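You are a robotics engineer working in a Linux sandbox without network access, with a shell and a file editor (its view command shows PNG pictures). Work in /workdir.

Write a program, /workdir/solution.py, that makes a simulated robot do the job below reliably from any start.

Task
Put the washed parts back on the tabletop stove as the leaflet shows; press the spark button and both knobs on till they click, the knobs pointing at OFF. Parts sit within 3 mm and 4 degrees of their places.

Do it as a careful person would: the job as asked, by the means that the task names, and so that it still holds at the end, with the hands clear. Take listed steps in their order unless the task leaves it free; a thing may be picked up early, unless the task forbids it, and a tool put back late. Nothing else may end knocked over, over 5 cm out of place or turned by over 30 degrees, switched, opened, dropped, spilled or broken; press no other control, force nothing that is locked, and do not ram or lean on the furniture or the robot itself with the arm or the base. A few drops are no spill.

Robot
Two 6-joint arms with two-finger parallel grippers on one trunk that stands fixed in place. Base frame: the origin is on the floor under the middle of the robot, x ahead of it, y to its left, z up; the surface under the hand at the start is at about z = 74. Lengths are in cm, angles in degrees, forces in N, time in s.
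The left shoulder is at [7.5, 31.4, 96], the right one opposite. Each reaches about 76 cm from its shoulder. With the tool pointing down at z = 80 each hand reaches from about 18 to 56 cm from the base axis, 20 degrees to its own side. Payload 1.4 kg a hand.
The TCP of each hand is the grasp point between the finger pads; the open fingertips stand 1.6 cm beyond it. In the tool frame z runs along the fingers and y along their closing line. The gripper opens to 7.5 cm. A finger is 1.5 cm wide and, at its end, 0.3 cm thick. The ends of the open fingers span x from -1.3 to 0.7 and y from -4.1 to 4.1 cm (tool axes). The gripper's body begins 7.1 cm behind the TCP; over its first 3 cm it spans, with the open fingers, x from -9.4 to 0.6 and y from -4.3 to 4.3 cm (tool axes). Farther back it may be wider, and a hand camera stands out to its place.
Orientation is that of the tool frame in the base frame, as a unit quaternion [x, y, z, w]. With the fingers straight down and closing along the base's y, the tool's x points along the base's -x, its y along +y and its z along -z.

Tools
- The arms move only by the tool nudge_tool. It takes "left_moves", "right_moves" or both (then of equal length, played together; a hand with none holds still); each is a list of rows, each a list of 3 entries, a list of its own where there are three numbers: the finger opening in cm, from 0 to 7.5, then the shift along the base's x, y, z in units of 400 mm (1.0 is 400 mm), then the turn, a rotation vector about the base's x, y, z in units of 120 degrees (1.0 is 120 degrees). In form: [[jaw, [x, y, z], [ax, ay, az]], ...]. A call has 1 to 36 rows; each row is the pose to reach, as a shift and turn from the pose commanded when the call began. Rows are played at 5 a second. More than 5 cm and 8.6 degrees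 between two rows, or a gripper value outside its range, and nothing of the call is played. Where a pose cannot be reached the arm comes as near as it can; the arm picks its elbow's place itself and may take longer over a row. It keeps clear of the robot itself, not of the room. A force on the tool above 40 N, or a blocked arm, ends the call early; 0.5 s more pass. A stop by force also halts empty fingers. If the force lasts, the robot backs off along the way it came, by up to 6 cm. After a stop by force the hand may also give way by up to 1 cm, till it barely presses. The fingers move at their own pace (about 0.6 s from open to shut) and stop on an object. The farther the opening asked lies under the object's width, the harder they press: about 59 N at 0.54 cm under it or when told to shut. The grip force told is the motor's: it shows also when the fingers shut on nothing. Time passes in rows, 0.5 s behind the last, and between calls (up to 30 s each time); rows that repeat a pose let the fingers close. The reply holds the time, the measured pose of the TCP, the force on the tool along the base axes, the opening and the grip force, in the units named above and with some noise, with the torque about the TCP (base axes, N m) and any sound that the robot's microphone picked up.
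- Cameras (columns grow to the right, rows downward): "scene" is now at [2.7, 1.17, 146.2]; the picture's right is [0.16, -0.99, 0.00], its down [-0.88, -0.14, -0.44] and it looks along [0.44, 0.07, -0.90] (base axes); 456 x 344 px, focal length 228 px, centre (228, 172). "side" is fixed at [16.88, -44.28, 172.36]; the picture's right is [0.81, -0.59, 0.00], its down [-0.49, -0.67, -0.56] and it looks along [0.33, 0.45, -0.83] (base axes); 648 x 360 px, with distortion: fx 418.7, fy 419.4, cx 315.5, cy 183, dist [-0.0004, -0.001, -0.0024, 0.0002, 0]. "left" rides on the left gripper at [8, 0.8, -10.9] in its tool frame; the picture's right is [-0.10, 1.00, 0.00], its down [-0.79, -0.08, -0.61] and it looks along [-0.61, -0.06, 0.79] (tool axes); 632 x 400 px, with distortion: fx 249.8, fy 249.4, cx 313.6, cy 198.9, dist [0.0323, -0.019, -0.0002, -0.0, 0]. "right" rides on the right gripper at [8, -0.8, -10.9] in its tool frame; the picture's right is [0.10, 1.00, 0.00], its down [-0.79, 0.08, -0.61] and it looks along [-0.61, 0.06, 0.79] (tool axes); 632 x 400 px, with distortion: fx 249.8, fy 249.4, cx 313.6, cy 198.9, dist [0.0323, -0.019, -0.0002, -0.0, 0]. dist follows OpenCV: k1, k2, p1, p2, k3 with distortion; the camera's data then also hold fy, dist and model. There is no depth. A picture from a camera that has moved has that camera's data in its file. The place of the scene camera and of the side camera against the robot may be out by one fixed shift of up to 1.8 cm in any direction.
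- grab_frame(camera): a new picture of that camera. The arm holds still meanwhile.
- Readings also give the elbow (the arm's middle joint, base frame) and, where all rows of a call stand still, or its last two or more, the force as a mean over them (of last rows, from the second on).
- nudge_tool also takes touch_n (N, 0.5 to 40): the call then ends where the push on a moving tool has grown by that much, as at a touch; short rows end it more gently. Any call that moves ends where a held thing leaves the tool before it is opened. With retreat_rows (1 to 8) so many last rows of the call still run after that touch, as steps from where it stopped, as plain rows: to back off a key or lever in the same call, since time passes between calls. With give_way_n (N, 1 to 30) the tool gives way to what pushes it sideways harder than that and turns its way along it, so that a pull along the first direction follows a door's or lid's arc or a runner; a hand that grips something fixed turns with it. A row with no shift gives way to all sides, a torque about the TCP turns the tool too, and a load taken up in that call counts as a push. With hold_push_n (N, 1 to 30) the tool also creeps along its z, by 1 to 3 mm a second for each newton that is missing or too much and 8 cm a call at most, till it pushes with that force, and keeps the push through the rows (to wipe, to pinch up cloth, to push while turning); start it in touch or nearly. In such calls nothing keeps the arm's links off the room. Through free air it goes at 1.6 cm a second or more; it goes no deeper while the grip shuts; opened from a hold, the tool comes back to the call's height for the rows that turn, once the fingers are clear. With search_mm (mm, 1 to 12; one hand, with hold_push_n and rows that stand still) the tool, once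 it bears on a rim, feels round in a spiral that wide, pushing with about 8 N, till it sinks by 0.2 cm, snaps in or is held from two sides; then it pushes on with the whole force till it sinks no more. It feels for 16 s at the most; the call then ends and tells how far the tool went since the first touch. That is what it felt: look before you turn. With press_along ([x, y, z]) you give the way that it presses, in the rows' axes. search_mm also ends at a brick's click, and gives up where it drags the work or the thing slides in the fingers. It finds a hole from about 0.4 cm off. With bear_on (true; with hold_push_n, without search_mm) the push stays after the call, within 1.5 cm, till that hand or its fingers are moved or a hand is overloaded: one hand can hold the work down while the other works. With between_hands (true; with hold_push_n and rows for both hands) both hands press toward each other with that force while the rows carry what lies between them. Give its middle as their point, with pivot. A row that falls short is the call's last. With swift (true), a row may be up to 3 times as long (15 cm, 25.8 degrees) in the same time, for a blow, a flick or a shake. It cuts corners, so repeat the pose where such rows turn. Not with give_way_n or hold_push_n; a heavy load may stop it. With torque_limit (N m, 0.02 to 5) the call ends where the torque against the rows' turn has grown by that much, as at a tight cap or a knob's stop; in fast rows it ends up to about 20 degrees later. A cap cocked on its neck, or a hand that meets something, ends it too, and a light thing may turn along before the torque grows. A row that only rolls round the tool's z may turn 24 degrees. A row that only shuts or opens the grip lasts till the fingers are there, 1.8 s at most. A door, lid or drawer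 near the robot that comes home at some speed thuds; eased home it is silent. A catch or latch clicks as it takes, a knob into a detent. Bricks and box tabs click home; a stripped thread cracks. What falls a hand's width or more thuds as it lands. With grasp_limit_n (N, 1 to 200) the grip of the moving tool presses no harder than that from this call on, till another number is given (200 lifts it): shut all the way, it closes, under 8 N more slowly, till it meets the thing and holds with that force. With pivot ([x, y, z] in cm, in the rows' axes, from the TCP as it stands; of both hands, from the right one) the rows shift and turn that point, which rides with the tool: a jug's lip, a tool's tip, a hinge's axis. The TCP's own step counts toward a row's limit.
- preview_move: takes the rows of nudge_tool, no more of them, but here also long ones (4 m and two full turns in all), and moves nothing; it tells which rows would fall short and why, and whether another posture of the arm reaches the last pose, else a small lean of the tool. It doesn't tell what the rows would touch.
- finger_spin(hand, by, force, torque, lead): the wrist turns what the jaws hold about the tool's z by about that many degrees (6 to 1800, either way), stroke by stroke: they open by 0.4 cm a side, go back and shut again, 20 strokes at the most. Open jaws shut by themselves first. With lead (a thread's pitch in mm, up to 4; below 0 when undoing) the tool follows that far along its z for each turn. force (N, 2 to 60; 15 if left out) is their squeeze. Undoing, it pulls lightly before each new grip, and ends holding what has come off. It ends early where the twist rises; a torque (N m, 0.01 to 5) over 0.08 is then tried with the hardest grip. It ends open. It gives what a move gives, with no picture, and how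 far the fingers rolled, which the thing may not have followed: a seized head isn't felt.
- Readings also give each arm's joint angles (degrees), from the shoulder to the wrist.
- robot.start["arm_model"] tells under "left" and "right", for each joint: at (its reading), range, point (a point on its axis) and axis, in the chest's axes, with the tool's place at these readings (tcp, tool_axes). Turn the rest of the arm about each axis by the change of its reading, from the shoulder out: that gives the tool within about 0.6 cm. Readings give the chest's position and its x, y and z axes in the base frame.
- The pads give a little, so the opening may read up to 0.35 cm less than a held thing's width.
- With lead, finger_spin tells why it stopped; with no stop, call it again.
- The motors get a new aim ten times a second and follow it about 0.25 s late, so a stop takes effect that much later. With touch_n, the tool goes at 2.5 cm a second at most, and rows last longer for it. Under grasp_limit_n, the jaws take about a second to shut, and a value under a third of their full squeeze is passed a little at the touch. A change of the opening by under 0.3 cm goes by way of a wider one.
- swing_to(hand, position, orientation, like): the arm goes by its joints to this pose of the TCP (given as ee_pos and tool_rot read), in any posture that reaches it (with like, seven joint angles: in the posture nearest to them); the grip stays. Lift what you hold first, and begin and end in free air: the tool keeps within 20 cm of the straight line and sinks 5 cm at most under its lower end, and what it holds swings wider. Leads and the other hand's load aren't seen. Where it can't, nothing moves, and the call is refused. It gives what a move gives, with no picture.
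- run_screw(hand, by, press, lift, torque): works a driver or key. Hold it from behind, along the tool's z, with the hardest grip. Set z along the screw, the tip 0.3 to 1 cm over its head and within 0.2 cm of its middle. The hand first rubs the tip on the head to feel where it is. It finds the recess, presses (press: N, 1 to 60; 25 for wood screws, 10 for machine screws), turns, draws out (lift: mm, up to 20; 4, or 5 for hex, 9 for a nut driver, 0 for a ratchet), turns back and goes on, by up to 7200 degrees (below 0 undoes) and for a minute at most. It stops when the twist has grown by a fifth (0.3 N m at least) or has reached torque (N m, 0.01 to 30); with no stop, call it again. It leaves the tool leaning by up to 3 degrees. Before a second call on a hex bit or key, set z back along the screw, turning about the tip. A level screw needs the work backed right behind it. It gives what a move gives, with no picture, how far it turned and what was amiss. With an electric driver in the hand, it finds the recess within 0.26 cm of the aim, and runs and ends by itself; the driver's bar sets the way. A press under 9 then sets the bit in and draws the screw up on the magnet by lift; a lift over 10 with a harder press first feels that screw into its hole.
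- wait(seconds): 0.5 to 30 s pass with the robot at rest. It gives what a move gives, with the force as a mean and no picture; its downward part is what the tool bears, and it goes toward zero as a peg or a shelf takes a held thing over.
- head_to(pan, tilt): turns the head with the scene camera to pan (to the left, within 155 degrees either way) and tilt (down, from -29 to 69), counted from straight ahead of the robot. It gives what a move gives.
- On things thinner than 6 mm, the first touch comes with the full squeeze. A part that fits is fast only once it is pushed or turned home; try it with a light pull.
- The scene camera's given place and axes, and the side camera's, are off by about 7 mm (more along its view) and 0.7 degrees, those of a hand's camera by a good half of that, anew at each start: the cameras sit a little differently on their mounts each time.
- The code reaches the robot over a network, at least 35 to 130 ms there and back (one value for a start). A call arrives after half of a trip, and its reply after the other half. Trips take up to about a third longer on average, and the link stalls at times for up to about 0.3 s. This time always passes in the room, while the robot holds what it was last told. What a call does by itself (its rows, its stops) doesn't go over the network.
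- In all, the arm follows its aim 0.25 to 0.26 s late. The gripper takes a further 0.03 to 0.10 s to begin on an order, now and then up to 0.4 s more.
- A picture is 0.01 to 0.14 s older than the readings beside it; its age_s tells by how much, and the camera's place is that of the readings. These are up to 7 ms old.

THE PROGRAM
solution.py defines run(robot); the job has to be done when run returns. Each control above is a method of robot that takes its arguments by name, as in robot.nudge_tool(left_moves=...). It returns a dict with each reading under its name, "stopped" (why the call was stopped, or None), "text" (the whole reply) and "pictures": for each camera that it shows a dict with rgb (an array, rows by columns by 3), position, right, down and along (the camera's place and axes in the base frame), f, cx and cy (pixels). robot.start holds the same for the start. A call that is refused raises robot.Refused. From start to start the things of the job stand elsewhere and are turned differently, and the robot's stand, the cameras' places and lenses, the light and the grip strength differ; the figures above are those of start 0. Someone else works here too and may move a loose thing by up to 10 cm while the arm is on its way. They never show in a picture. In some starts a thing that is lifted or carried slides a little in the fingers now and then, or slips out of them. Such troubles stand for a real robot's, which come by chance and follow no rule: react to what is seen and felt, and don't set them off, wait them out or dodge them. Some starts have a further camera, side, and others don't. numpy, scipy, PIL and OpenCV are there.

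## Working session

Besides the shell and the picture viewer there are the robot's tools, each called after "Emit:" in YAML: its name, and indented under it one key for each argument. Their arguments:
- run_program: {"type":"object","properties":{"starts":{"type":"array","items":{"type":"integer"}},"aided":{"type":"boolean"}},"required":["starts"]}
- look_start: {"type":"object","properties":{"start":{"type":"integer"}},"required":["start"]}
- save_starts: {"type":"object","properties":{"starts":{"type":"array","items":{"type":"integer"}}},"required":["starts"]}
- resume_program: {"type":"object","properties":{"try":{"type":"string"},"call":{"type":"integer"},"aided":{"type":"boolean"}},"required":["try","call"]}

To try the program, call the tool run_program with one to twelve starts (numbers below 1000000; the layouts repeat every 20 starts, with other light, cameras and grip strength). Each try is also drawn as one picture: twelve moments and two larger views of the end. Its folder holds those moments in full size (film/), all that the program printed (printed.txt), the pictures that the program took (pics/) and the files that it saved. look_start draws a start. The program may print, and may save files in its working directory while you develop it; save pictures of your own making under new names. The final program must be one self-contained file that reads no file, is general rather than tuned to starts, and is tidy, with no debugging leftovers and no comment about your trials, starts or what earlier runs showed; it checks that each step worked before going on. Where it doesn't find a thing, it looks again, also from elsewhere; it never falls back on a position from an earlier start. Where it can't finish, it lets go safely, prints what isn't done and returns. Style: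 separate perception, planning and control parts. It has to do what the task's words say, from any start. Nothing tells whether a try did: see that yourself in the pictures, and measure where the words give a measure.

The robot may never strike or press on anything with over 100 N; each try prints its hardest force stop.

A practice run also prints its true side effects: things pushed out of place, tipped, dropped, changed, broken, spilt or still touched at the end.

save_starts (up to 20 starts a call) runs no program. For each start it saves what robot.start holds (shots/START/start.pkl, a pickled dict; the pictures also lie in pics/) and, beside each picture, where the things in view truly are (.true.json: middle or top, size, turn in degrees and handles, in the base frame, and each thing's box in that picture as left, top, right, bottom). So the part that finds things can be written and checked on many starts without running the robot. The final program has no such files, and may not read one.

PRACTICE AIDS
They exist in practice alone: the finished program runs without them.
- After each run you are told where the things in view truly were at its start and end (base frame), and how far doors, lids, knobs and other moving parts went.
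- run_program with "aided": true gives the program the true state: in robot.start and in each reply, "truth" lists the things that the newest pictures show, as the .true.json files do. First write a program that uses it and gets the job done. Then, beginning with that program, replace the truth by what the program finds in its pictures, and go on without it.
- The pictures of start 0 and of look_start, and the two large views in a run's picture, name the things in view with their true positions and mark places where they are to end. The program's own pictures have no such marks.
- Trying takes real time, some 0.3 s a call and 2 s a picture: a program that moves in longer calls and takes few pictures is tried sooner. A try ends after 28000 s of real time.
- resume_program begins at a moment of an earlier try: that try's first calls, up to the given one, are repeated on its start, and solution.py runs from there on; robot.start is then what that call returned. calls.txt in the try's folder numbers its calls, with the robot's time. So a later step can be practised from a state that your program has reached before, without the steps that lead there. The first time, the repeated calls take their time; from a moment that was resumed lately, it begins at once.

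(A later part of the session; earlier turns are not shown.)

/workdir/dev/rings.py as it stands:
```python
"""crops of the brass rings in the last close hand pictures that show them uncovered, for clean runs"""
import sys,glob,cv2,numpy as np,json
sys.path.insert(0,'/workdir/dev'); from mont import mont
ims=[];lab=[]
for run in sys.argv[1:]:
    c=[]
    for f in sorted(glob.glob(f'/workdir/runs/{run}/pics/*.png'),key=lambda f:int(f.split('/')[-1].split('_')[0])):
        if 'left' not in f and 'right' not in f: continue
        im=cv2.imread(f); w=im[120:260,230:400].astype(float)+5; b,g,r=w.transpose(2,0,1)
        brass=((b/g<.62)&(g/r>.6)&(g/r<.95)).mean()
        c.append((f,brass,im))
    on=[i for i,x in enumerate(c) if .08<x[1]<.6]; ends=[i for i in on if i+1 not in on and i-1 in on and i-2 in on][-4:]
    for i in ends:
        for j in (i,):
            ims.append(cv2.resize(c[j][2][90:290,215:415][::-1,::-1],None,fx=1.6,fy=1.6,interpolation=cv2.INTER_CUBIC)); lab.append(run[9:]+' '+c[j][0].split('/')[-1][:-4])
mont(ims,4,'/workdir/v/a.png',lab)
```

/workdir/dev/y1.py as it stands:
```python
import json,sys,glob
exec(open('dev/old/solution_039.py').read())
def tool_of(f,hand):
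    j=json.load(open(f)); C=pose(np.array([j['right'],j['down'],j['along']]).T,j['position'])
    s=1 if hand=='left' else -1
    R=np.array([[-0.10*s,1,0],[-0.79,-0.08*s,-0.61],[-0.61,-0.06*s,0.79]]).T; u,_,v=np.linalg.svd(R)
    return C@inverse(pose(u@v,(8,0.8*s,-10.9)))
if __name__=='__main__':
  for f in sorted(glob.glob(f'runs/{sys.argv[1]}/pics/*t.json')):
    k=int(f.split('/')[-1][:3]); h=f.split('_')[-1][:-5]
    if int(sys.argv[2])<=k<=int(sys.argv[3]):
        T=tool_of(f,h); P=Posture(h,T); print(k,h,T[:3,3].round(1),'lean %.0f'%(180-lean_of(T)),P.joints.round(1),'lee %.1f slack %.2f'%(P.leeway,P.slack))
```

View /workdir/runs/042_start1049/film.png

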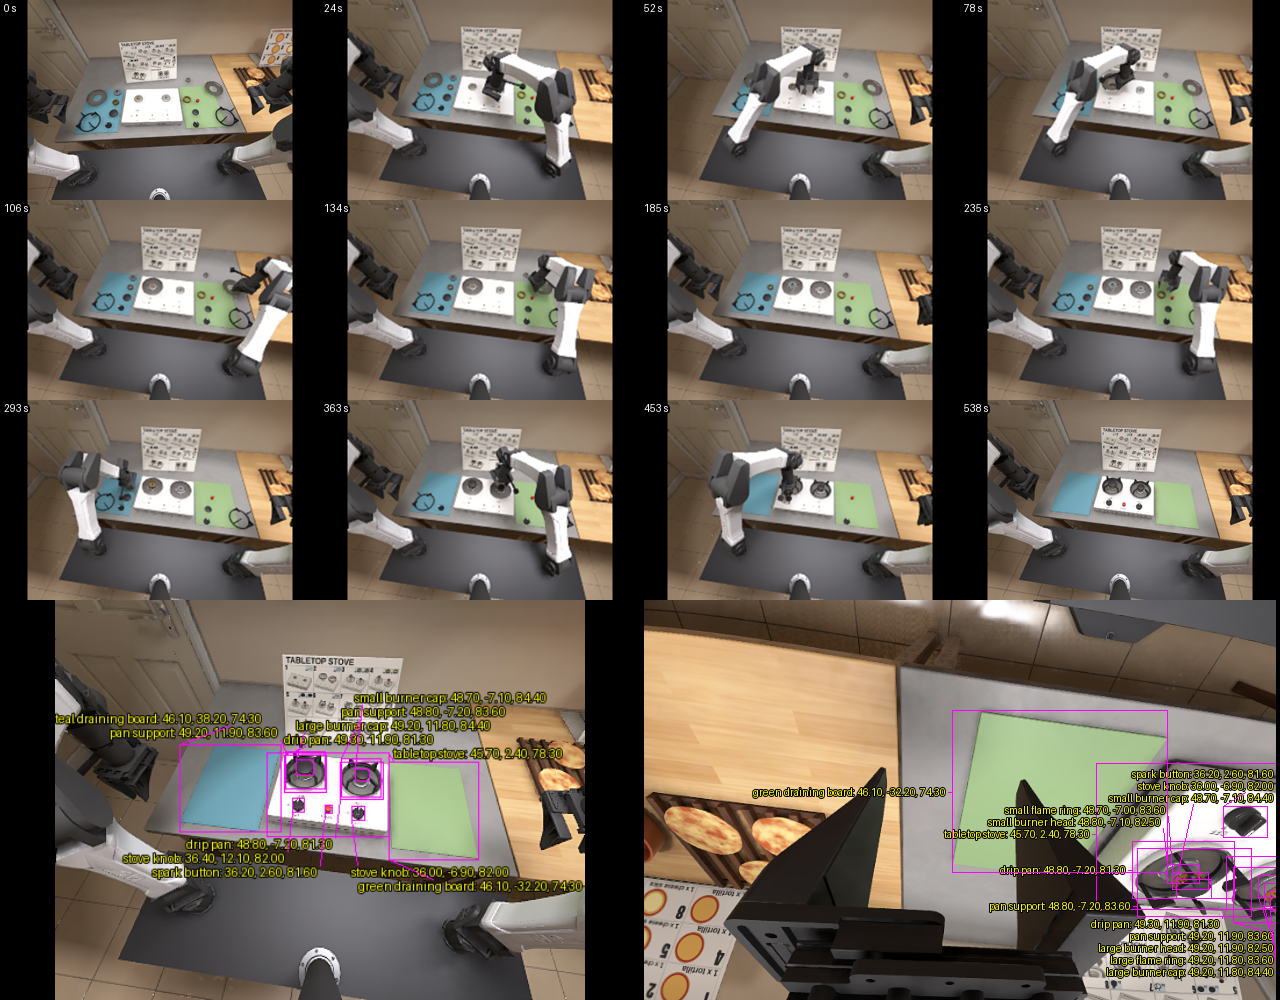

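Emit:
run_program:
  starts: [1060,1061,1062,1063,1064,1065,1066,1067,1071]
  aided: false

```text
start 1060: the program ran to its end; ended at 583 s after 374 calls; force stops 0; side effects: none; picture: runs/043_start1060/film.png
truly, at the start (base frame, cm): tabletop stove middle [43.8, 12.5, 78.3], turned -90.0 degrees; drip pan middle [55.5, 53.6, 75.3], turned -92.0 degrees; pan support middle [36.3, 54.3, 77.3], turned -92.0 degrees; large burner head middle [59.0, 38.7, 75.7], turned -92.0 degrees; large flame ring middle [51.5, -36.5, 75.1], turned 146.0 degrees; large burner cap middle [41.0, 39.4, 75.3], turned -92.0 degrees; drip pan middle [65.2, -30.0, 75.2], turned -91.0 degrees; pan support middle [34.8, -32.9, 77.3], turned 81.0 degrees; small burner head middle [64.4, -13.6, 75.5], turned 126.0 degrees; small flame ring middle [50.0, 39.1, 75.2], turned -92.0 degrees; small burner cap middle [49.8, -26.1, 75.3], turned -145.0 degrees; stove knob middle [33.4, 36.7, 76.0], turned 76.0 degrees; stove knob middle [29.1, -17.6, 76.0], turned -71.0 degrees; spark button middle [49.2, -19.7, 75.6], turned -35.0 degrees; green draining board middle [46.1, -22.2, 74.3], turned -90.0 degrees
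truly, at the end (base frame, cm): tabletop stove middle [43.8, 12.5, 78.3], turned -90.0 degrees; drip pan middle [47.2, 22.0, 81.3], turned -83.0 degrees; pan support middle [47.1, 21.9, 83.6], turned 180.0 degrees; large burner head middle [47.1, 22.0, 82.5], turned -113.0 degrees; large flame ring middle [47.1, 22.0, 83.6], turned -105.0 degrees; large burner cap middle [47.2, 22.0, 84.4], turned -123.0 degrees; drip pan middle [47.1, 3.0, 81.3], turned -24.0 degrees; pan support middle [47.1, 3.1, 83.6], turned 90.0 degrees; small burner head middle [47.1, 3.0, 82.5], turned 176.0 degrees; small flame ring middle [47.1, 3.1, 83.6], turned -133.0 degrees; small burner cap middle [47.1, 3.1, 84.4], turned -115.0 degrees; stove knob middle [34.4, 22.0, 82.0], turned -89.0 degrees; stove knob middle [34.3, 3.0, 82.0], turned -92.0 degrees; spark button middle [34.4, 12.5, 81.6], turned 15.0 degrees; teal draining board middle [45.9, 48.2, 74.3], turned -92.0 degrees; green draining board middle [46.1, -22.2, 74.3], turned -90.0 degrees
All parts are in their places.

start 1061: the program ran to its end; ended at 488 s after 349 calls; force stops 0; side effects: none; picture: runs/043_start1061/film.png
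truly, at the start (base frame, cm): tabletop stove middle [40.6, 18.0, 78.3], turned -90.0 degrees; drip pan middle [51.4, 57.8, 75.3], turned -91.0 degrees; pan support middle [32.1, 58.0, 77.3], turned -91.0 degrees; large burner head middle [55.3, 43.1, 75.7], turned -91.0 degrees; large flame ring middle [67.5, -12.3, 74.6], turned 30.0 degrees; large burner cap middle [37.3, 43.3, 75.3], turned -91.0 degrees; drip pan middle [54.6, -30.7, 75.3], turned -31.0 degrees; pan support middle [30.4, -31.3, 77.3], turned -16.0 degrees; small burner head middle [52.9, -11.0, 75.7], turned -109.0 degrees; small flame ring middle [46.3, 43.2, 75.2], turned -91.0 degrees; small burner cap middle [41.6, -10.6, 75.3], turned 179.0 degrees; stove knob middle [29.0, 41.9, 76.0], turned 24.0 degrees; stove knob middle [30.4, -7.0, 76.0], turned -152.0 degrees; spark button middle [32.5, -12.5, 75.6], turned -170.0 degrees; green draining board middle [39.8, -17.3, 74.3], turned -88.0 degrees; teal draining board middle [41.9, 52.2, 74.3], turned -91.0 degrees
truly, at the end (base frame, cm): tabletop stove middle [40.6, 18.0, 78.3], turned -90.0 degrees; drip pan middle [44.1, 27.6, 81.3], turned -95.0 degrees; pan support middle [44.1, 27.4, 83.6], turned -180.0 degrees; large burner head middle [44.0, 27.6, 82.5], turned -117.0 degrees; large flame ring middle [44.0, 27.5, 83.6], turned 101.0 degrees; large burner cap middle [44.0, 27.5, 84.4], turned -130.0 degrees; drip pan middle [44.0, 8.4, 81.3], turned -42.0 degrees; pan support middle [43.9, 8.5, 83.6], turned 90.0 degrees; small burner head middle [44.0, 8.6, 82.5], turned -88.0 degrees; small flame ring middle [44.0, 8.5, 83.6], turned -159.0 degrees; small burner cap middle [44.0, 8.5, 84.4], turned -160.0 degrees;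 stove knob middle [31.2, 27.5, 82.0], turned -88.0 degrees; stove knob middle [31.2, 8.5, 82.0], turned -89.0 degrees; spark button middle [31.2, 18.0, 81.6], turned -139.0 degrees; teal draining board middle [41.9, 52.2, 74.3], turned -91.0 degrees; sauced tortilla middle [55.2, -64.6, 75.9]
All parts are in their places.

start 1062: the program ran to its end; ended at 518 s after 363 calls; force stops 0; side effects: none; picture: runs/043_start1062/film.png
truly, at the start (base frame, cm): tabletop stove middle [45.6, 3.0, 78.3], turned -90.0 degrees; drip pan middle [56.6, 43.4, 75.3], turned -91.0 degrees; pan support middle [37.3, 43.8, 77.3], turned -91.0 degrees; large burner head middle [60.3, 28.6, 75.7], turned -91.0 degrees; large flame ring middle [50.6, -23.2, 75.2], turned -90.0 degrees; large burner cap middle [42.3, 29.0, 75.3], turned -91.0 degrees; drip pan middle [53.8, -42.3, 75.3], turned -76.0 degrees; pan support middle [36.3, -37.9, 77.3], turned -90.0 degrees; small burner head middle [69.5, -27.7, 75.1], turned 7.0 degrees; small flame ring middle [51.3, 28.8, 75.2], turned -91.0 degrees; small burner cap middle [40.6, -26.8, 75.3], turned 33.0 degrees; stove knob middle [30.5, 26.3, 76.0], turned 70.0 degrees; stove knob middle [29.3, -20.7, 76.0], turned -30.0 degrees; spark button middle [46.1, -30.4, 75.6], turned -90.0 degrees; green draining board middle [46.1, -32.2, 74.3], turned -90.0 degrees; teal draining board middle [47.0, 37.9, 74.3], turned -91.0 degrees
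truly, at the end (base frame, cm): tabletop stove middle [45.6, 3.0, 78.3], turned -90.0 degrees; drip pan middle [49.0, 12.6, 81.3], turned -156.0 degrees; pan support middle [49.1, 12.6, 83.6], turned -180.0 degrees; large burner head middle [49.0, 12.5, 82.5], turned -111.0 degrees; large flame ring middle [49.0, 12.5, 83.6], turned -20.0 degrees; large burner cap middle [49.0, 12.5, 84.4], turned -111.0 degrees; drip pan middle [49.0, -6.4, 81.3], turned -49.0 degrees; pan support middle [49.1, -6.4, 83.6], turned 0.0 degrees; small burner head middle [49.0, -6.4, 82.5], turned 37.0 degrees; small flame ring middle [49.0, -6.4, 83.6], turned -131.0 degrees; small burner cap middle [49.0, -6.4, 84.4], turned 64.0 degrees; stove knob middle [36.2, 12.5, 82.0], turned -89.0 degrees; stove knob middle [36.2, -6.5, 82.0], turned -91.0 degrees; spark button middle [36.2, 3.0, 81.6], turned -40.0 degrees; teal draining board middle [47.0, 37.9, 74.3], turned -91.0 degrees; green draining board middle [46.1, -32.2, 74.3], turned -90.0 degrees
All parts are in their places.

start 1063: the program ran to its end; ended at 701 s after 462 calls; force stops 0; side effects: none; picture: runs/043_start1063/film.png
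truly, at the start (base frame, cm): tabletop stove middle [45.7, 18.0, 78.3], turned -90.0 degrees; drip pan middle [55.6, 58.9, 75.3], turned -90.0 degrees; pan support middle [36.3, 58.9, 77.3], turned -90.0 degrees; large burner head middle [59.6, 44.2, 75.7], turned -90.0 degrees; large flame ring middle [50.0, -7.3, 75.2], turned 63.0 degrees; large burner cap middle [41.6, 44.2, 75.3], turned -90.0 degrees; drip pan middle [54.6, -29.4, 75.3], turned 91.0 degrees; pan support middle [36.7, -23.4, 77.3], turned -92.0 degrees; small burner head middle [71.3, -13.2, 75.1], turned -39.0 degrees; small flame ring middle [50.6, 44.2, 75.2], turned -90.0 degrees; small burner cap middle [59.6, -8.0, 75.3], turned -103.0 degrees; stove knob middle [31.5, 45.6, 76.0], turned 147.0 degrees; stove knob middle [29.7, -7.1, 76.0], turned -82.0 degrees; spark button middle [41.8, -11.9, 75.6], turned -178.0 degrees; teal draining board middle [46.1, 53.2, 74.3], turned -90.0 degrees; green draining board middle [46.7, -18.0, 74.3], turned -92.0 degrees
truly, at the end (base frame, cm): tabletop stove middle [45.7, 18.0, 78.3], turned -90.0 degrees; drip pan middle [49.0, 27.5, 81.3], turned 157.0 degrees; pan support middle [49.0, 27.5, 83.6], turned 180.0 degrees; large burner head middle [49.0, 27.5, 82.5], turned -110.0 degrees; large flame ring middle [49.0, 27.5, 83.6], turned 63.0 degrees; large burner cap middle [49.1, 27.5, 84.4], turned -110.0 degrees; drip pan middle [49.0, 8.4, 81.3], turned 55.0 degrees; pan support middle [48.9, 8.4, 83.6], turned -90.0 degrees; small burner head middle [49.0, 8.5, 82.5], turned 20.0 degrees; small flame ring middle [49.0, 8.5, 83.6], turned -141.0 degrees; small burner cap middle [49.1, 8.5, 84.4], turned 45.0 degrees; stove knob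 middle [36.2, 27.5, 82.0], turned -89.0 degrees; stove knob middle [36.2, 8.5, 82.0], turned -89.0 degrees; spark button middle [36.2, 18.0, 81.6], turned -147.0 degrees; teal draining board middle [46.1, 53.2, 74.3], turned -90.0 degrees; green draining board middle [46.7, -18.0, 74.3], turned -92.0 degrees
the small burner cap has slipped from the fingers; trying again
the overturned small burner cap has slipped from the fingers; trying again
the small burner cap is not where it was; trying again
All parts are in their places.

start 1064: the program ran to its end; ended at 545 s after 367 calls; force stops 0; side effects: none; picture: runs/043_start1064/film.png
truly, at the start (base frame, cm): tabletop stove middle [42.9, 2.3, 78.3], turned -88.0 degrees; drip pan middle [55.9, 43.8, 75.3], turned -88.0 degrees; pan support middle [36.6, 43.0, 77.3], turned -88.0 degrees; large burner head middle [60.5, 29.3, 75.7], turned -88.0 degrees; large flame ring middle [50.6, -23.2, 75.2], turned -90.0 degrees; large burner cap middle [42.5, 28.5, 75.3], turned -88.0 degrees; drip pan middle [57.0, -45.1, 75.3], turned 44.0 degrees; pan support middle [38.0, -39.1, 77.3], turned 88.0 degrees; small burner head middle [59.0, -29.8, 75.7], turned 5.0 degrees; small flame ring middle [51.5, 28.9, 75.2], turned -88.0 degrees; small burner cap middle [38.7, -24.9, 75.3], turned -169.0 degrees; stove knob middle [33.9, 30.4, 76.0], turned 140.0 degrees; stove knob middle [30.4, -24.9, 76.0], turned -126.0 degrees; spark button middle [49.0, -29.0, 75.6], turned -89.0 degrees; green draining board middle [46.1, -32.2, 74.3], turned -90.0 degrees
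truly, at the end (base frame, cm): tabletop stove middle [42.9, 2.3, 78.3], turned -88.0 degrees; drip pan middle [45.9, 11.9, 81.3], turned -109.0 degrees; pan support middle [45.9, 11.8, 83.6], turned -178.0 degrees; large burner head middle [45.9, 11.9, 82.5], turned -112.0 degrees; large flame ring middle [45.9, 11.9, 83.6], turned -38.0 degrees; large burner cap middle [46.0, 11.9, 84.4], turned -115.0 degrees; drip pan middle [46.6, -7.1, 81.3], turned 124.0 degrees; pan support middle [46.6, -7.2, 83.6], turned 92.0 degrees; small burner head middle [46.5, -7.1, 82.5], turned 28.0 degrees; small flame ring middle [46.5, -7.0, 83.6], turned -125.0 degrees; small burner cap middle [46.5, -7.0, 84.4], turned 163.0 degrees; stove knob middle [33.1, 11.5, 82.0], turned -87.0 degrees; stove knob middle [33.7, -7.5, 82.0], turned -90.0 degrees; spark button middle [33.4, 2.0, 81.6], turned -47.0 degrees; teal draining board middle [46.7, 37.7, 74.3], turned -88.0 degrees; green draining board middle [46.1, -32.2, 74.3], turned -90.0 degrees
the pan support has slipped from the fingers; trying again
the stove knob has slipped from the fingers; trying again
All parts are in their places.

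start 1065: the program ran to its end; ended at 553 s after 369 calls; force stops 0; side effects: none; picture: runs/043_start1065/film.png
truly, at the start (base frame, cm): tabletop stove middle [50.2, 7.8, 78.3], turned -91.0 degrees; drip pan middle [60.6, 48.9, 75.3], turned -90.0 degrees; pan support middle [41.3, 48.9, 77.3], turned -90.0 degrees; large burner head middle [64.6, 34.2, 75.7], turned -90.0 degrees; large flame ring middle [55.6, -18.6, 75.2], turned -86.0 degrees; large burner cap middle [46.6, 34.2, 75.3], turned -90.0 degrees; drip pan middle [65.7, -32.0, 75.3], turned -14.0 degrees; pan support middle [42.3, -34.2, 77.3], turned -86.0 degrees; small burner head middle [65.6, -16.1, 75.7], turned 96.0 degrees; small flame ring middle [55.6, 34.2, 75.2], turned -90.0 degrees; small burner cap middle [47.7, -20.5, 75.3], turned 47.0 degrees; stove knob middle [34.0, 36.1, 76.0], turned -134.0 degrees; stove knob middle [34.6, -22.8, 76.0], turned 61.0 degrees; spark button middle [51.6, -26.1, 75.6], turned -86.0 degrees; green draining board middle [51.7, -27.9, 74.3], turned -86.0 degrees; teal draining board middle [51.1, 43.2, 74.3], turned -90.0 degrees
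truly, at the end (base frame, cm): tabletop stove middle [50.2, 7.8, 78.3], turned -91.0 degrees; drip pan middle [53.7, 17.3, 81.3], turned -165.0 degrees; pan support middle [53.6, 17.2, 83.6], turned 179.0 degrees; large burner head middle [53.7, 17.2, 82.5], turned -101.0 degrees; large flame ring middle [53.7, 17.2, 83.6], turned -7.0 degrees; large burner cap middle [53.7, 17.2, 84.4], turned -120.0 degrees; drip pan middle [53.5, -1.9, 81.3], turned -11.0 degrees; pan support middle [53.5, -1.8, 83.6], turned 0.0 degrees; small burner head middle [53.5, -1.8, 82.5], turned 105.0 degrees; small flame ring middle [53.5, -1.8, 83.6], turned -120.0 degrees; small burner cap middle [53.4, -1.8, 84.4], turned 57.0 degrees; stove knob middle [40.9, 17.4, 82.0], turned -89.0 degrees; stove knob middle [40.7, -1.6, 82.0], turned -92.0 degrees; spark button middle [40.8, 7.9, 81.6], turned -47.0 degrees; teal draining board middle [51.1, 43.2, 74.3], turned -90.0 degrees; green draining board middle [51.7, -27.9, 74.3], turned -86.0 degrees
All parts are in their places.

start 1066: the program ran to its end; ended at 540 s after 368 calls; force stops 0; side effects: none; picture: runs/043_start1066/film.png
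truly, at the start (base frame, cm): tabletop stove middle [45.6, 13.0, 78.3], turned -90.0 degrees; drip pan middle [55.5, 53.5, 75.3], turned -92.0 degrees; pan support middle [36.2, 54.0, 77.3], turned -92.0 degrees; large burner head middle [59.1, 38.6, 75.7], turned -92.0 degrees; large flame ring middle [46.8, -11.5, 75.2], turned -48.0 degrees; large burner cap middle [41.1, 39.2, 75.3], turned -92.0 degrees; drip pan middle [57.5, -35.3, 75.3], turned 93.0 degrees; pan support middle [34.7, -28.2, 77.3], turned 10.0 degrees; small burner head middle [59.6, -13.2, 75.7], turned -90.0 degrees; small flame ring middle [50.1, 38.9, 75.2], turned -92.0 degrees; small burner cap middle [70.6, -12.5, 74.7], turned -168.0 degrees; stove knob middle [33.7, 43.5, 76.0], turned -162.0 degrees; stove knob middle [35.7, -13.8, 76.0], turned -109.0 degrees; spark button middle [45.5, -23.7, 75.6], turned 91.0 degrees; teal draining board middle [45.9, 48.0, 74.3], turned -92.0 degrees; green draining board middle [46.1, -22.2, 74.3], turned -90.0 degrees
truly, at the end (base frame, cm): tabletop stove middle [45.6, 13.0, 78.3], turned -90.0 degrees; drip pan middle [49.0, 22.6, 81.3], turned -168.0 degrees; pan support middle [49.0, 22.5, 83.6], turned 180.0 degrees; large burner head middle [49.0, 22.6, 82.5], turned -123.0 degrees; large flame ring middle [49.0, 22.5, 83.6], turned 131.0 degrees; large burner cap middle [49.0, 22.5, 84.4], turned -123.0 degrees; drip pan middle [49.0, 3.5, 81.3], turned 89.0 degrees; pan support middle [49.1, 3.6, 83.6], turned 0.0 degrees; small burner head middle [49.0, 3.6, 82.5], turned -60.0 degrees; small flame ring middle [49.0, 3.6, 83.6], turned -133.0 degrees; small burner cap middle [49.0, 3.6, 84.4], turned -129.0 degrees; stove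 knob middle [36.2, 22.5, 82.0], turned -89.0 degrees; stove knob middle [36.2, 3.5, 82.0], turned -91.0 degrees; spark button middle [36.2, 13.0, 81.6], turned 131.0 degrees; teal draining board middle [45.9, 48.0, 74.3], turned -92.0 degrees; green draining board middle [46.1, -22.2, 74.3], turned -90.0 degrees
All parts are in their places.

start 1067: the program ran to its end; ended at 570 s after 389 calls; force stops 0; side effects: none; picture: runs/043_start1067/film.png
truly, at the start (base frame, cm): tabletop stove middle [40.6, 8.0, 78.3], turned -90.0 degrees; drip pan middle [50.6, 48.9, 75.3], turned -90.0 degrees; pan support middle [31.3, 48.9, 77.3], turned -90.0 degrees; large burner head middle [54.6, 34.2, 75.7], turned -90.0 degrees; large flame ring middle [45.6, -18.2, 75.2], turned -90.0 degrees; large burner cap middle [36.6, 34.2, 75.3], turned -90.0 degrees; drip pan middle [61.2, -33.6, 75.1], turned 57.0 degrees; pan support middle [37.0, -37.9, 77.3], turned 62.0 degrees; small burner head middle [55.3, -14.7, 75.7], turned 8.0 degrees; small flame ring middle [45.6, 34.2, 75.2], turned -90.0 degrees; small burner cap middle [34.8, -15.6, 75.3], turned -143.0 degrees; stove knob middle [29.3, 37.8, 76.0], turned 93.0 degrees; stove knob middle [24.2, -18.2, 76.0], turned -120.0 degrees; spark button middle [41.1, -25.4, 75.6], turned -90.0 degrees; green draining board middle [41.1, -27.2, 74.3], turned -90.0 degrees; teal draining board middle [41.1, 43.2, 74.3], turned -90.0 degrees
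truly, at the end (base frame, cm): tabletop stove middle [40.6, 8.0, 78.3], turned -90.0 degrees; drip pan middle [43.9, 17.5, 81.3], turned -123.0 degrees; pan support middle [44.0, 17.4, 83.6], turned -180.0 degrees; large burner head middle [44.0, 17.6, 82.5], turned -79.0 degrees; large flame ring middle [44.0, 17.6, 83.6], turned 75.0 degrees; large burner cap middle [44.0, 17.6, 84.4], turned -109.0 degrees; drip pan middle [43.9, -1.5, 81.3], turned 39.0 degrees; pan support middle [43.9, -1.5, 83.6], turned 90.0 degrees; small burner head middle [44.0, -1.4, 82.5], turned 69.0 degrees; small flame ring middle [44.0, -1.4, 83.6], turned -129.0 degrees; small burner cap middle [43.9, -1.4, 84.4], turned 168.0 degrees; stove knob middle [31.2, 17.5, 82.0], turned -89.0 degrees; stove knob middle [31.2, -1.5, 82.0], turned -91.0 degrees; spark button middle [31.2, 8.0, 81.6], turned -40.0 degrees; teal draining board middle [41.1, 43.2, 74.3], turned -90.0 degrees; green draining board middle [41.1, -27.2, 74.3], turned -90.0 degrees
the large flame ring has slipped from the fingers; trying again
the stove knob is not where it was; trying again
All parts are in their places.

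start 1071: the program ran to its end; ended at 534 s after 362 calls; force stops 0; side effects: none; picture: runs/043_start1071/film.png
truly, at the start (base frame, cm): tabletop stove middle [40.7, 8.0, 78.3], turned -90.0 degrees; drip pan middle [51.6, 48.0, 75.3], turned -92.0 degrees; pan support middle [32.3, 48.7, 77.3], turned -92.0 degrees; large burner head middle [55.1, 33.2, 75.7], turned -92.0 degrees; large flame ring middle [45.6, -18.2, 75.2], turned -90.0 degrees; large burner cap middle [37.1, 33.8, 75.3], turned -92.0 degrees; drip pan middle [58.8, -33.7, 75.3], turned -156.0 degrees; pan support middle [31.3, -32.9, 77.3], turned -90.0 degrees; small burner head middle [43.0, -34.4, 75.7], turned 94.0 degrees; small flame ring middle [46.1, 33.5, 75.2], turned -92.0 degrees; small burner cap middle [60.5, -20.3, 74.7], turned 1.0 degrees; stove knob middle [24.6, 31.0, 76.0], turned 147.0 degrees; stove knob middle [28.8, -14.5, 76.0], turned 97.0 degrees; spark button middle [44.9, -29.3, 75.6], turned 71.0 degrees; green draining board middle [41.1, -27.2, 74.3], turned -90.0 degrees; teal draining board middle [41.9, 42.7, 74.3], turned -92.0 degrees
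truly, at the end (base frame, cm): tabletop stove middle [40.7, 8.0, 78.3], turned -90.0 degrees; drip pan middle [43.9, 17.6, 81.3], turned -133.0 degrees; pan support middle [43.9, 17.5, 83.6], turned -180.0 degrees; large burner head middle [44.0, 17.5, 82.5], turned -81.0 degrees; large flame ring middle [44.0, 17.5, 83.6], turned -9.0 degrees; large burner cap middle [44.0, 17.5, 84.4], turned -121.0 degrees; drip pan middle [44.0, -1.5, 81.3], turned -154.0 degrees; pan support middle [44.0, -1.5, 83.6], turned 0.0 degrees; small burner head middle [43.9, -1.5, 82.5], turned 105.0 degrees; small flame ring middle [43.9, -1.5, 83.6], turned -142.0 degrees; small burner cap middle [44.0, -1.6, 84.4], turned 31.0 degrees; stove knob middle [31.2, 17.5, 82.0], turned -88.0 degrees; stove knob middle [31.2, -1.5, 82.0], turned -88.0 degrees; spark button middle [31.2, 8.0, 81.6], turned 131.0 degrees; teal draining board middle [41.9, 42.7, 74.3], turned -92.0 degrees; green draining board middle [41.1, -27.2, 74.3], turned -90.0 degrees
the fingers did not get round the drip pan; trying again
All parts are in their places.
```

```bash
cd /workdir && export OMP_NUM_THREADS=1; python dev/rings.py 043_start1067 && cp v/a.png v/rings1067.png; python dev/y1.py 043_start1071 30 110 | cut -c1-50; python - <<'E'
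import glob,cv2,numpy as np
fs=[f for f in sorted(glob.glob('/workdir/runs/043_start1063/pics/*.png'),key=lambda f:int(f.split('/')[-1].split('_')[0])) if 'left' in f or 'right' in f][-2:]
top=np.hstack([cv2.imread(f)[::-1,::-1] for f in fs]); r=cv2.imread('/workdir/v/rings1067.png'); r=cv2.resize(r,(top.shape[1],int(r.shape[0]*top.shape[1]/r.shape[1])))
cv2.imwrite('/workdir/v/check043.png',np.vstack([top,r]))
E
cmp solution.py dev/old/solution_042.py && cmp solution.py runs/043_start1071/solution.py && echo same; head -30 solution.py; grep -n -i "start [0-9]\|trial\|earlier run\|debug\|todo" solution.py
```

```text
32 left [38.2  7.7 87.4] lean 14 [-26.   46.3  67.
35 left [34.5 16.  88.6] lean 11 [-27.4  13.5 110.
38 left [36.6 48.5 88.2] lean 15 [ 17.8  15.1 114.
40 left [50.3 41.3 82.3] lean 1 [12.6 57.9 54.1 66
43 left [50.2 41.1 78.7] lean 1 [12.3 60.  58.5 60
45 left [48.7 40.6 77.9] lean 3 [12.3 53.8 72.  50
49 left [44.5 52.6 82.2] lean 1 [31.  55.6 58.6 64
51 left [44.5 52.6 78.7] lean 1 [30.9 57.8 62.6 58
53 left [44.6 52.6 77. ] lean 1 [30.8 59.5 63.5 55
57 left [44.6 52.6 79.2] lean 1 [30.8 57.6 61.9 59
60 left [45.2 24.2 88.3] lean 1 [-7.9 39.1 74.  65
62 left [45.3 24.2 84.3] lean 1 [-7.9 41.7 78.9 58
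69 left [45.2 24.3 82.8] lean 1 [-7.6 42.8 80.5 56
72 left [45.1 24.2 88.1] lean 1 [-7.6 39.5 73.8 66
76 right [ 57.7 -33.2  82.7] lean 19 [-4.8 54.  60
79 right [ 52.6 -30.   82.3] lean 8 [  1.8  61.5  
81 right [ 52.6 -30.1  78.8] lean 8 [  1.7  62.9  
83 right [ 52.6 -30.2  77. ] lean 8 [  1.6  64.5  
88 right [ 52.5 -30.3  79.1] lean 8 [  1.5  64.   
92 right [37.6  1.5 88.3] lean 6 [ 44.4  49.1  56.
94 right [37.5  1.4 84. ] lean 6 [ 44.6  50.6  63.
97 right [37.5  1.4 82.6] lean 6 [ 44.6  51.1  65.
101 right [37.7  1.4 88. ] lean 6 [ 44.6  49.4  56
106 left [55.  33.1 82.5] lean 6 [ 2.3 62.4 44.3 6
108 left [54.6 33.1 79.4] lean 6 [ 2.4 63.3 49.8 6
110 left [54.8 33.4 77. ] lean 6 [ 2.7 65.7 50.7 5
same
"""Reassemble the tabletop stove in the order of its leaflet.

Lengths are in cm, angles in degrees unless a name says otherwise. A pose is a 4 x 4 matrix.
"""
from dataclasses import dataclass, replace
from functools import cached_property, lru_cache
from itertools import product

import cv2
import numpy as np
from scipy.spatial import ConvexHull
from scipy.spatial.transform import Rotation

# ======================================================================================
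# Geometry
# ======================================================================================

UP = np.array([0.0, 0.0, 1.0])


def pose(rotation=np.eye(3), position=(0.0, 0.0, 0.0)):
    """One pose, or an array of poses."""
    T = np.zeros(np.broadcast_shapes(np.shape(rotation)[:-2], np.shape(position)[:-1]) + (4, 4))
    T[..., :3, :3], T[..., :3, 3], T[..., 3, 3] = rotation, position, 1.0
    return T


def turn(axis, degrees):
    """Rotation matrix about x (0), y (1) or z (2)."""
    c, s = np.cos(np.radians(degrees)), np.sin(np.radians(degrees))
906:        """From 0 to 1: how well the picture bears out edges at these pixels (trials x points)."""
1320:    trials = [pose(turn(2, yaw) @ guess[:3, :3], guess[:3, 3]) for yaw in range(-24, 25, 3)]
1321:    scores = np.array([scan(view, shape, T, offsets, others, 100) for T in trials])
1323:    return search_pose(view, [(shape, pose())], shifted(trials[i], offsets[j]), sigma, others)
1463:        trials = [guess @ upright(0, 0, 0, yaw) for yaw in np.arange(0, kind.period, 6 if kind.radius > 4 else 10)]
1464:        guess = max(trials, key=lambda T: scan(view, kind.shape, T, offsets, count=100).max())
1501:    def try_out(kind, trials, least_merit):
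1502:        for guess, covariance in trials:
```

View /workdir/v/check043.png

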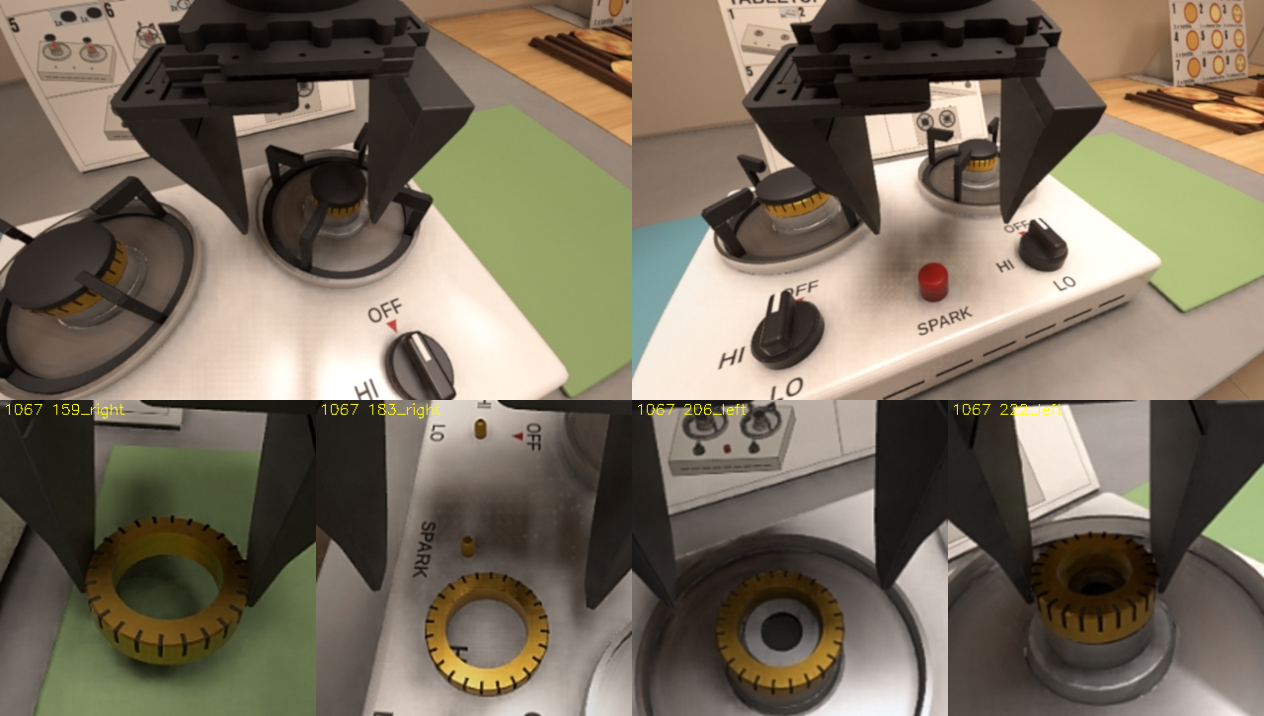

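```bash
cd /workdir && python - <<'E'
import cv2,numpy as np
ims=[cv2.imread(f'/workdir/runs/043_start1071/pics/{k:03d}_left.png') for k in (40,43,45,49)]
cv2.imwrite('/workdir/v/pan1071.png',np.vstack([np.hstack(ims[:2]),np.hstack(ims[2:])]))
E
OMP_NUM_THREADS=1 python dev/y1.py 043_start1071 40 49; sed -n 30,42p runs/043_start1071/calls.txt | tr '\n' ';'; echo; cat runs/04[23]_start*/printed.txt | sort | uniq -c; grep -l slipped runs/04[23]_start*/printed.txt
```

```text
40 left [50.3 41.3 82.3] lean 1 [12.6 57.9 54.1 66.6 90.4 17. ] lee 21.4 slack 3.17
43 left [50.2 41.1 78.7] lean 1 [12.3 60.  58.5 60.4 90.4 16.9] lee 27.6 slack 3.88
45 left [48.7 40.6 77.9] lean 3 [12.3 53.8 72.  50.7 89.8 17. ] lee 37.3 slack 6.53
49 left [44.5 52.6 82.2] lean 1 [31.  55.6 58.6 64.8 89.6 -4.2] lee 23.2 slack 3.90
30 72.4 s grab_frame;31 74.3 s nudge_tool;32 74.3 s grab_frame;33 77.2 s nudge_tool;34 77.4 s grab_frame;35 79.1 s nudge_tool;36 81.2 s nudge_tool;37 81.3 s grab_frame;38 83.4 s nudge_tool;39 83.5 s grab_frame;40 85.1 s nudge_tool;41 85.1 s grab_frame;42 86.9 s nudge_tool;
     20 All parts are in their places.
      1 the drip pan has slipped from the fingers; trying again
      1 the fingers did not get round the drip pan; trying again
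      1 the large flame ring has slipped from the fingers; trying again
      1 the overturned small burner cap has slipped from the fingers; trying again
      1 the pan support has slipped from the fingers; trying again
      1 the small burner cap has slipped from the fingers; trying again
      1 the small burner cap is not where it was; trying again
      1 the stove knob has slipped from the fingers; trying again
      1 the stove knob is not where it was; trying again
runs/042_start1049/printed.txt
runs/043_start1063/printed.txt
runs/043_start1064/printed.txt
runs/043_start1067/printed.txt
```

View /workdir/v/pan1071.png

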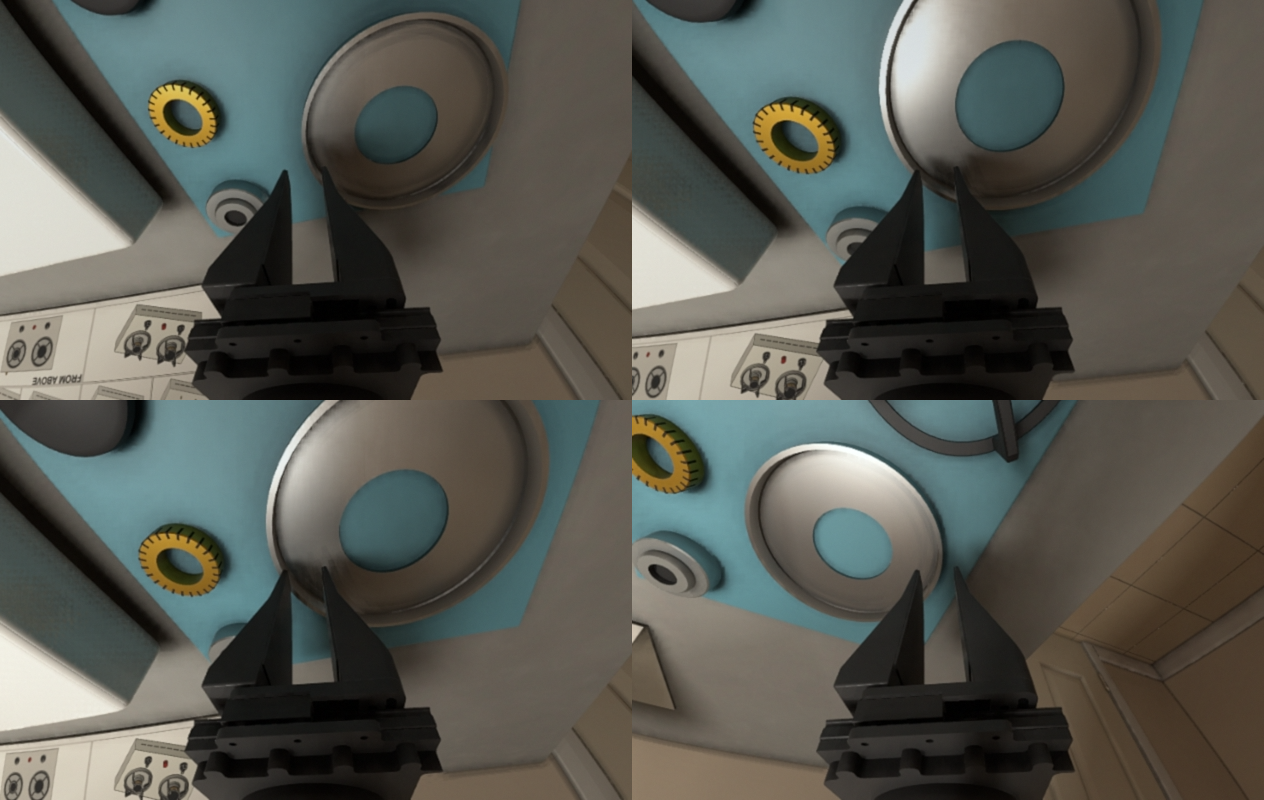

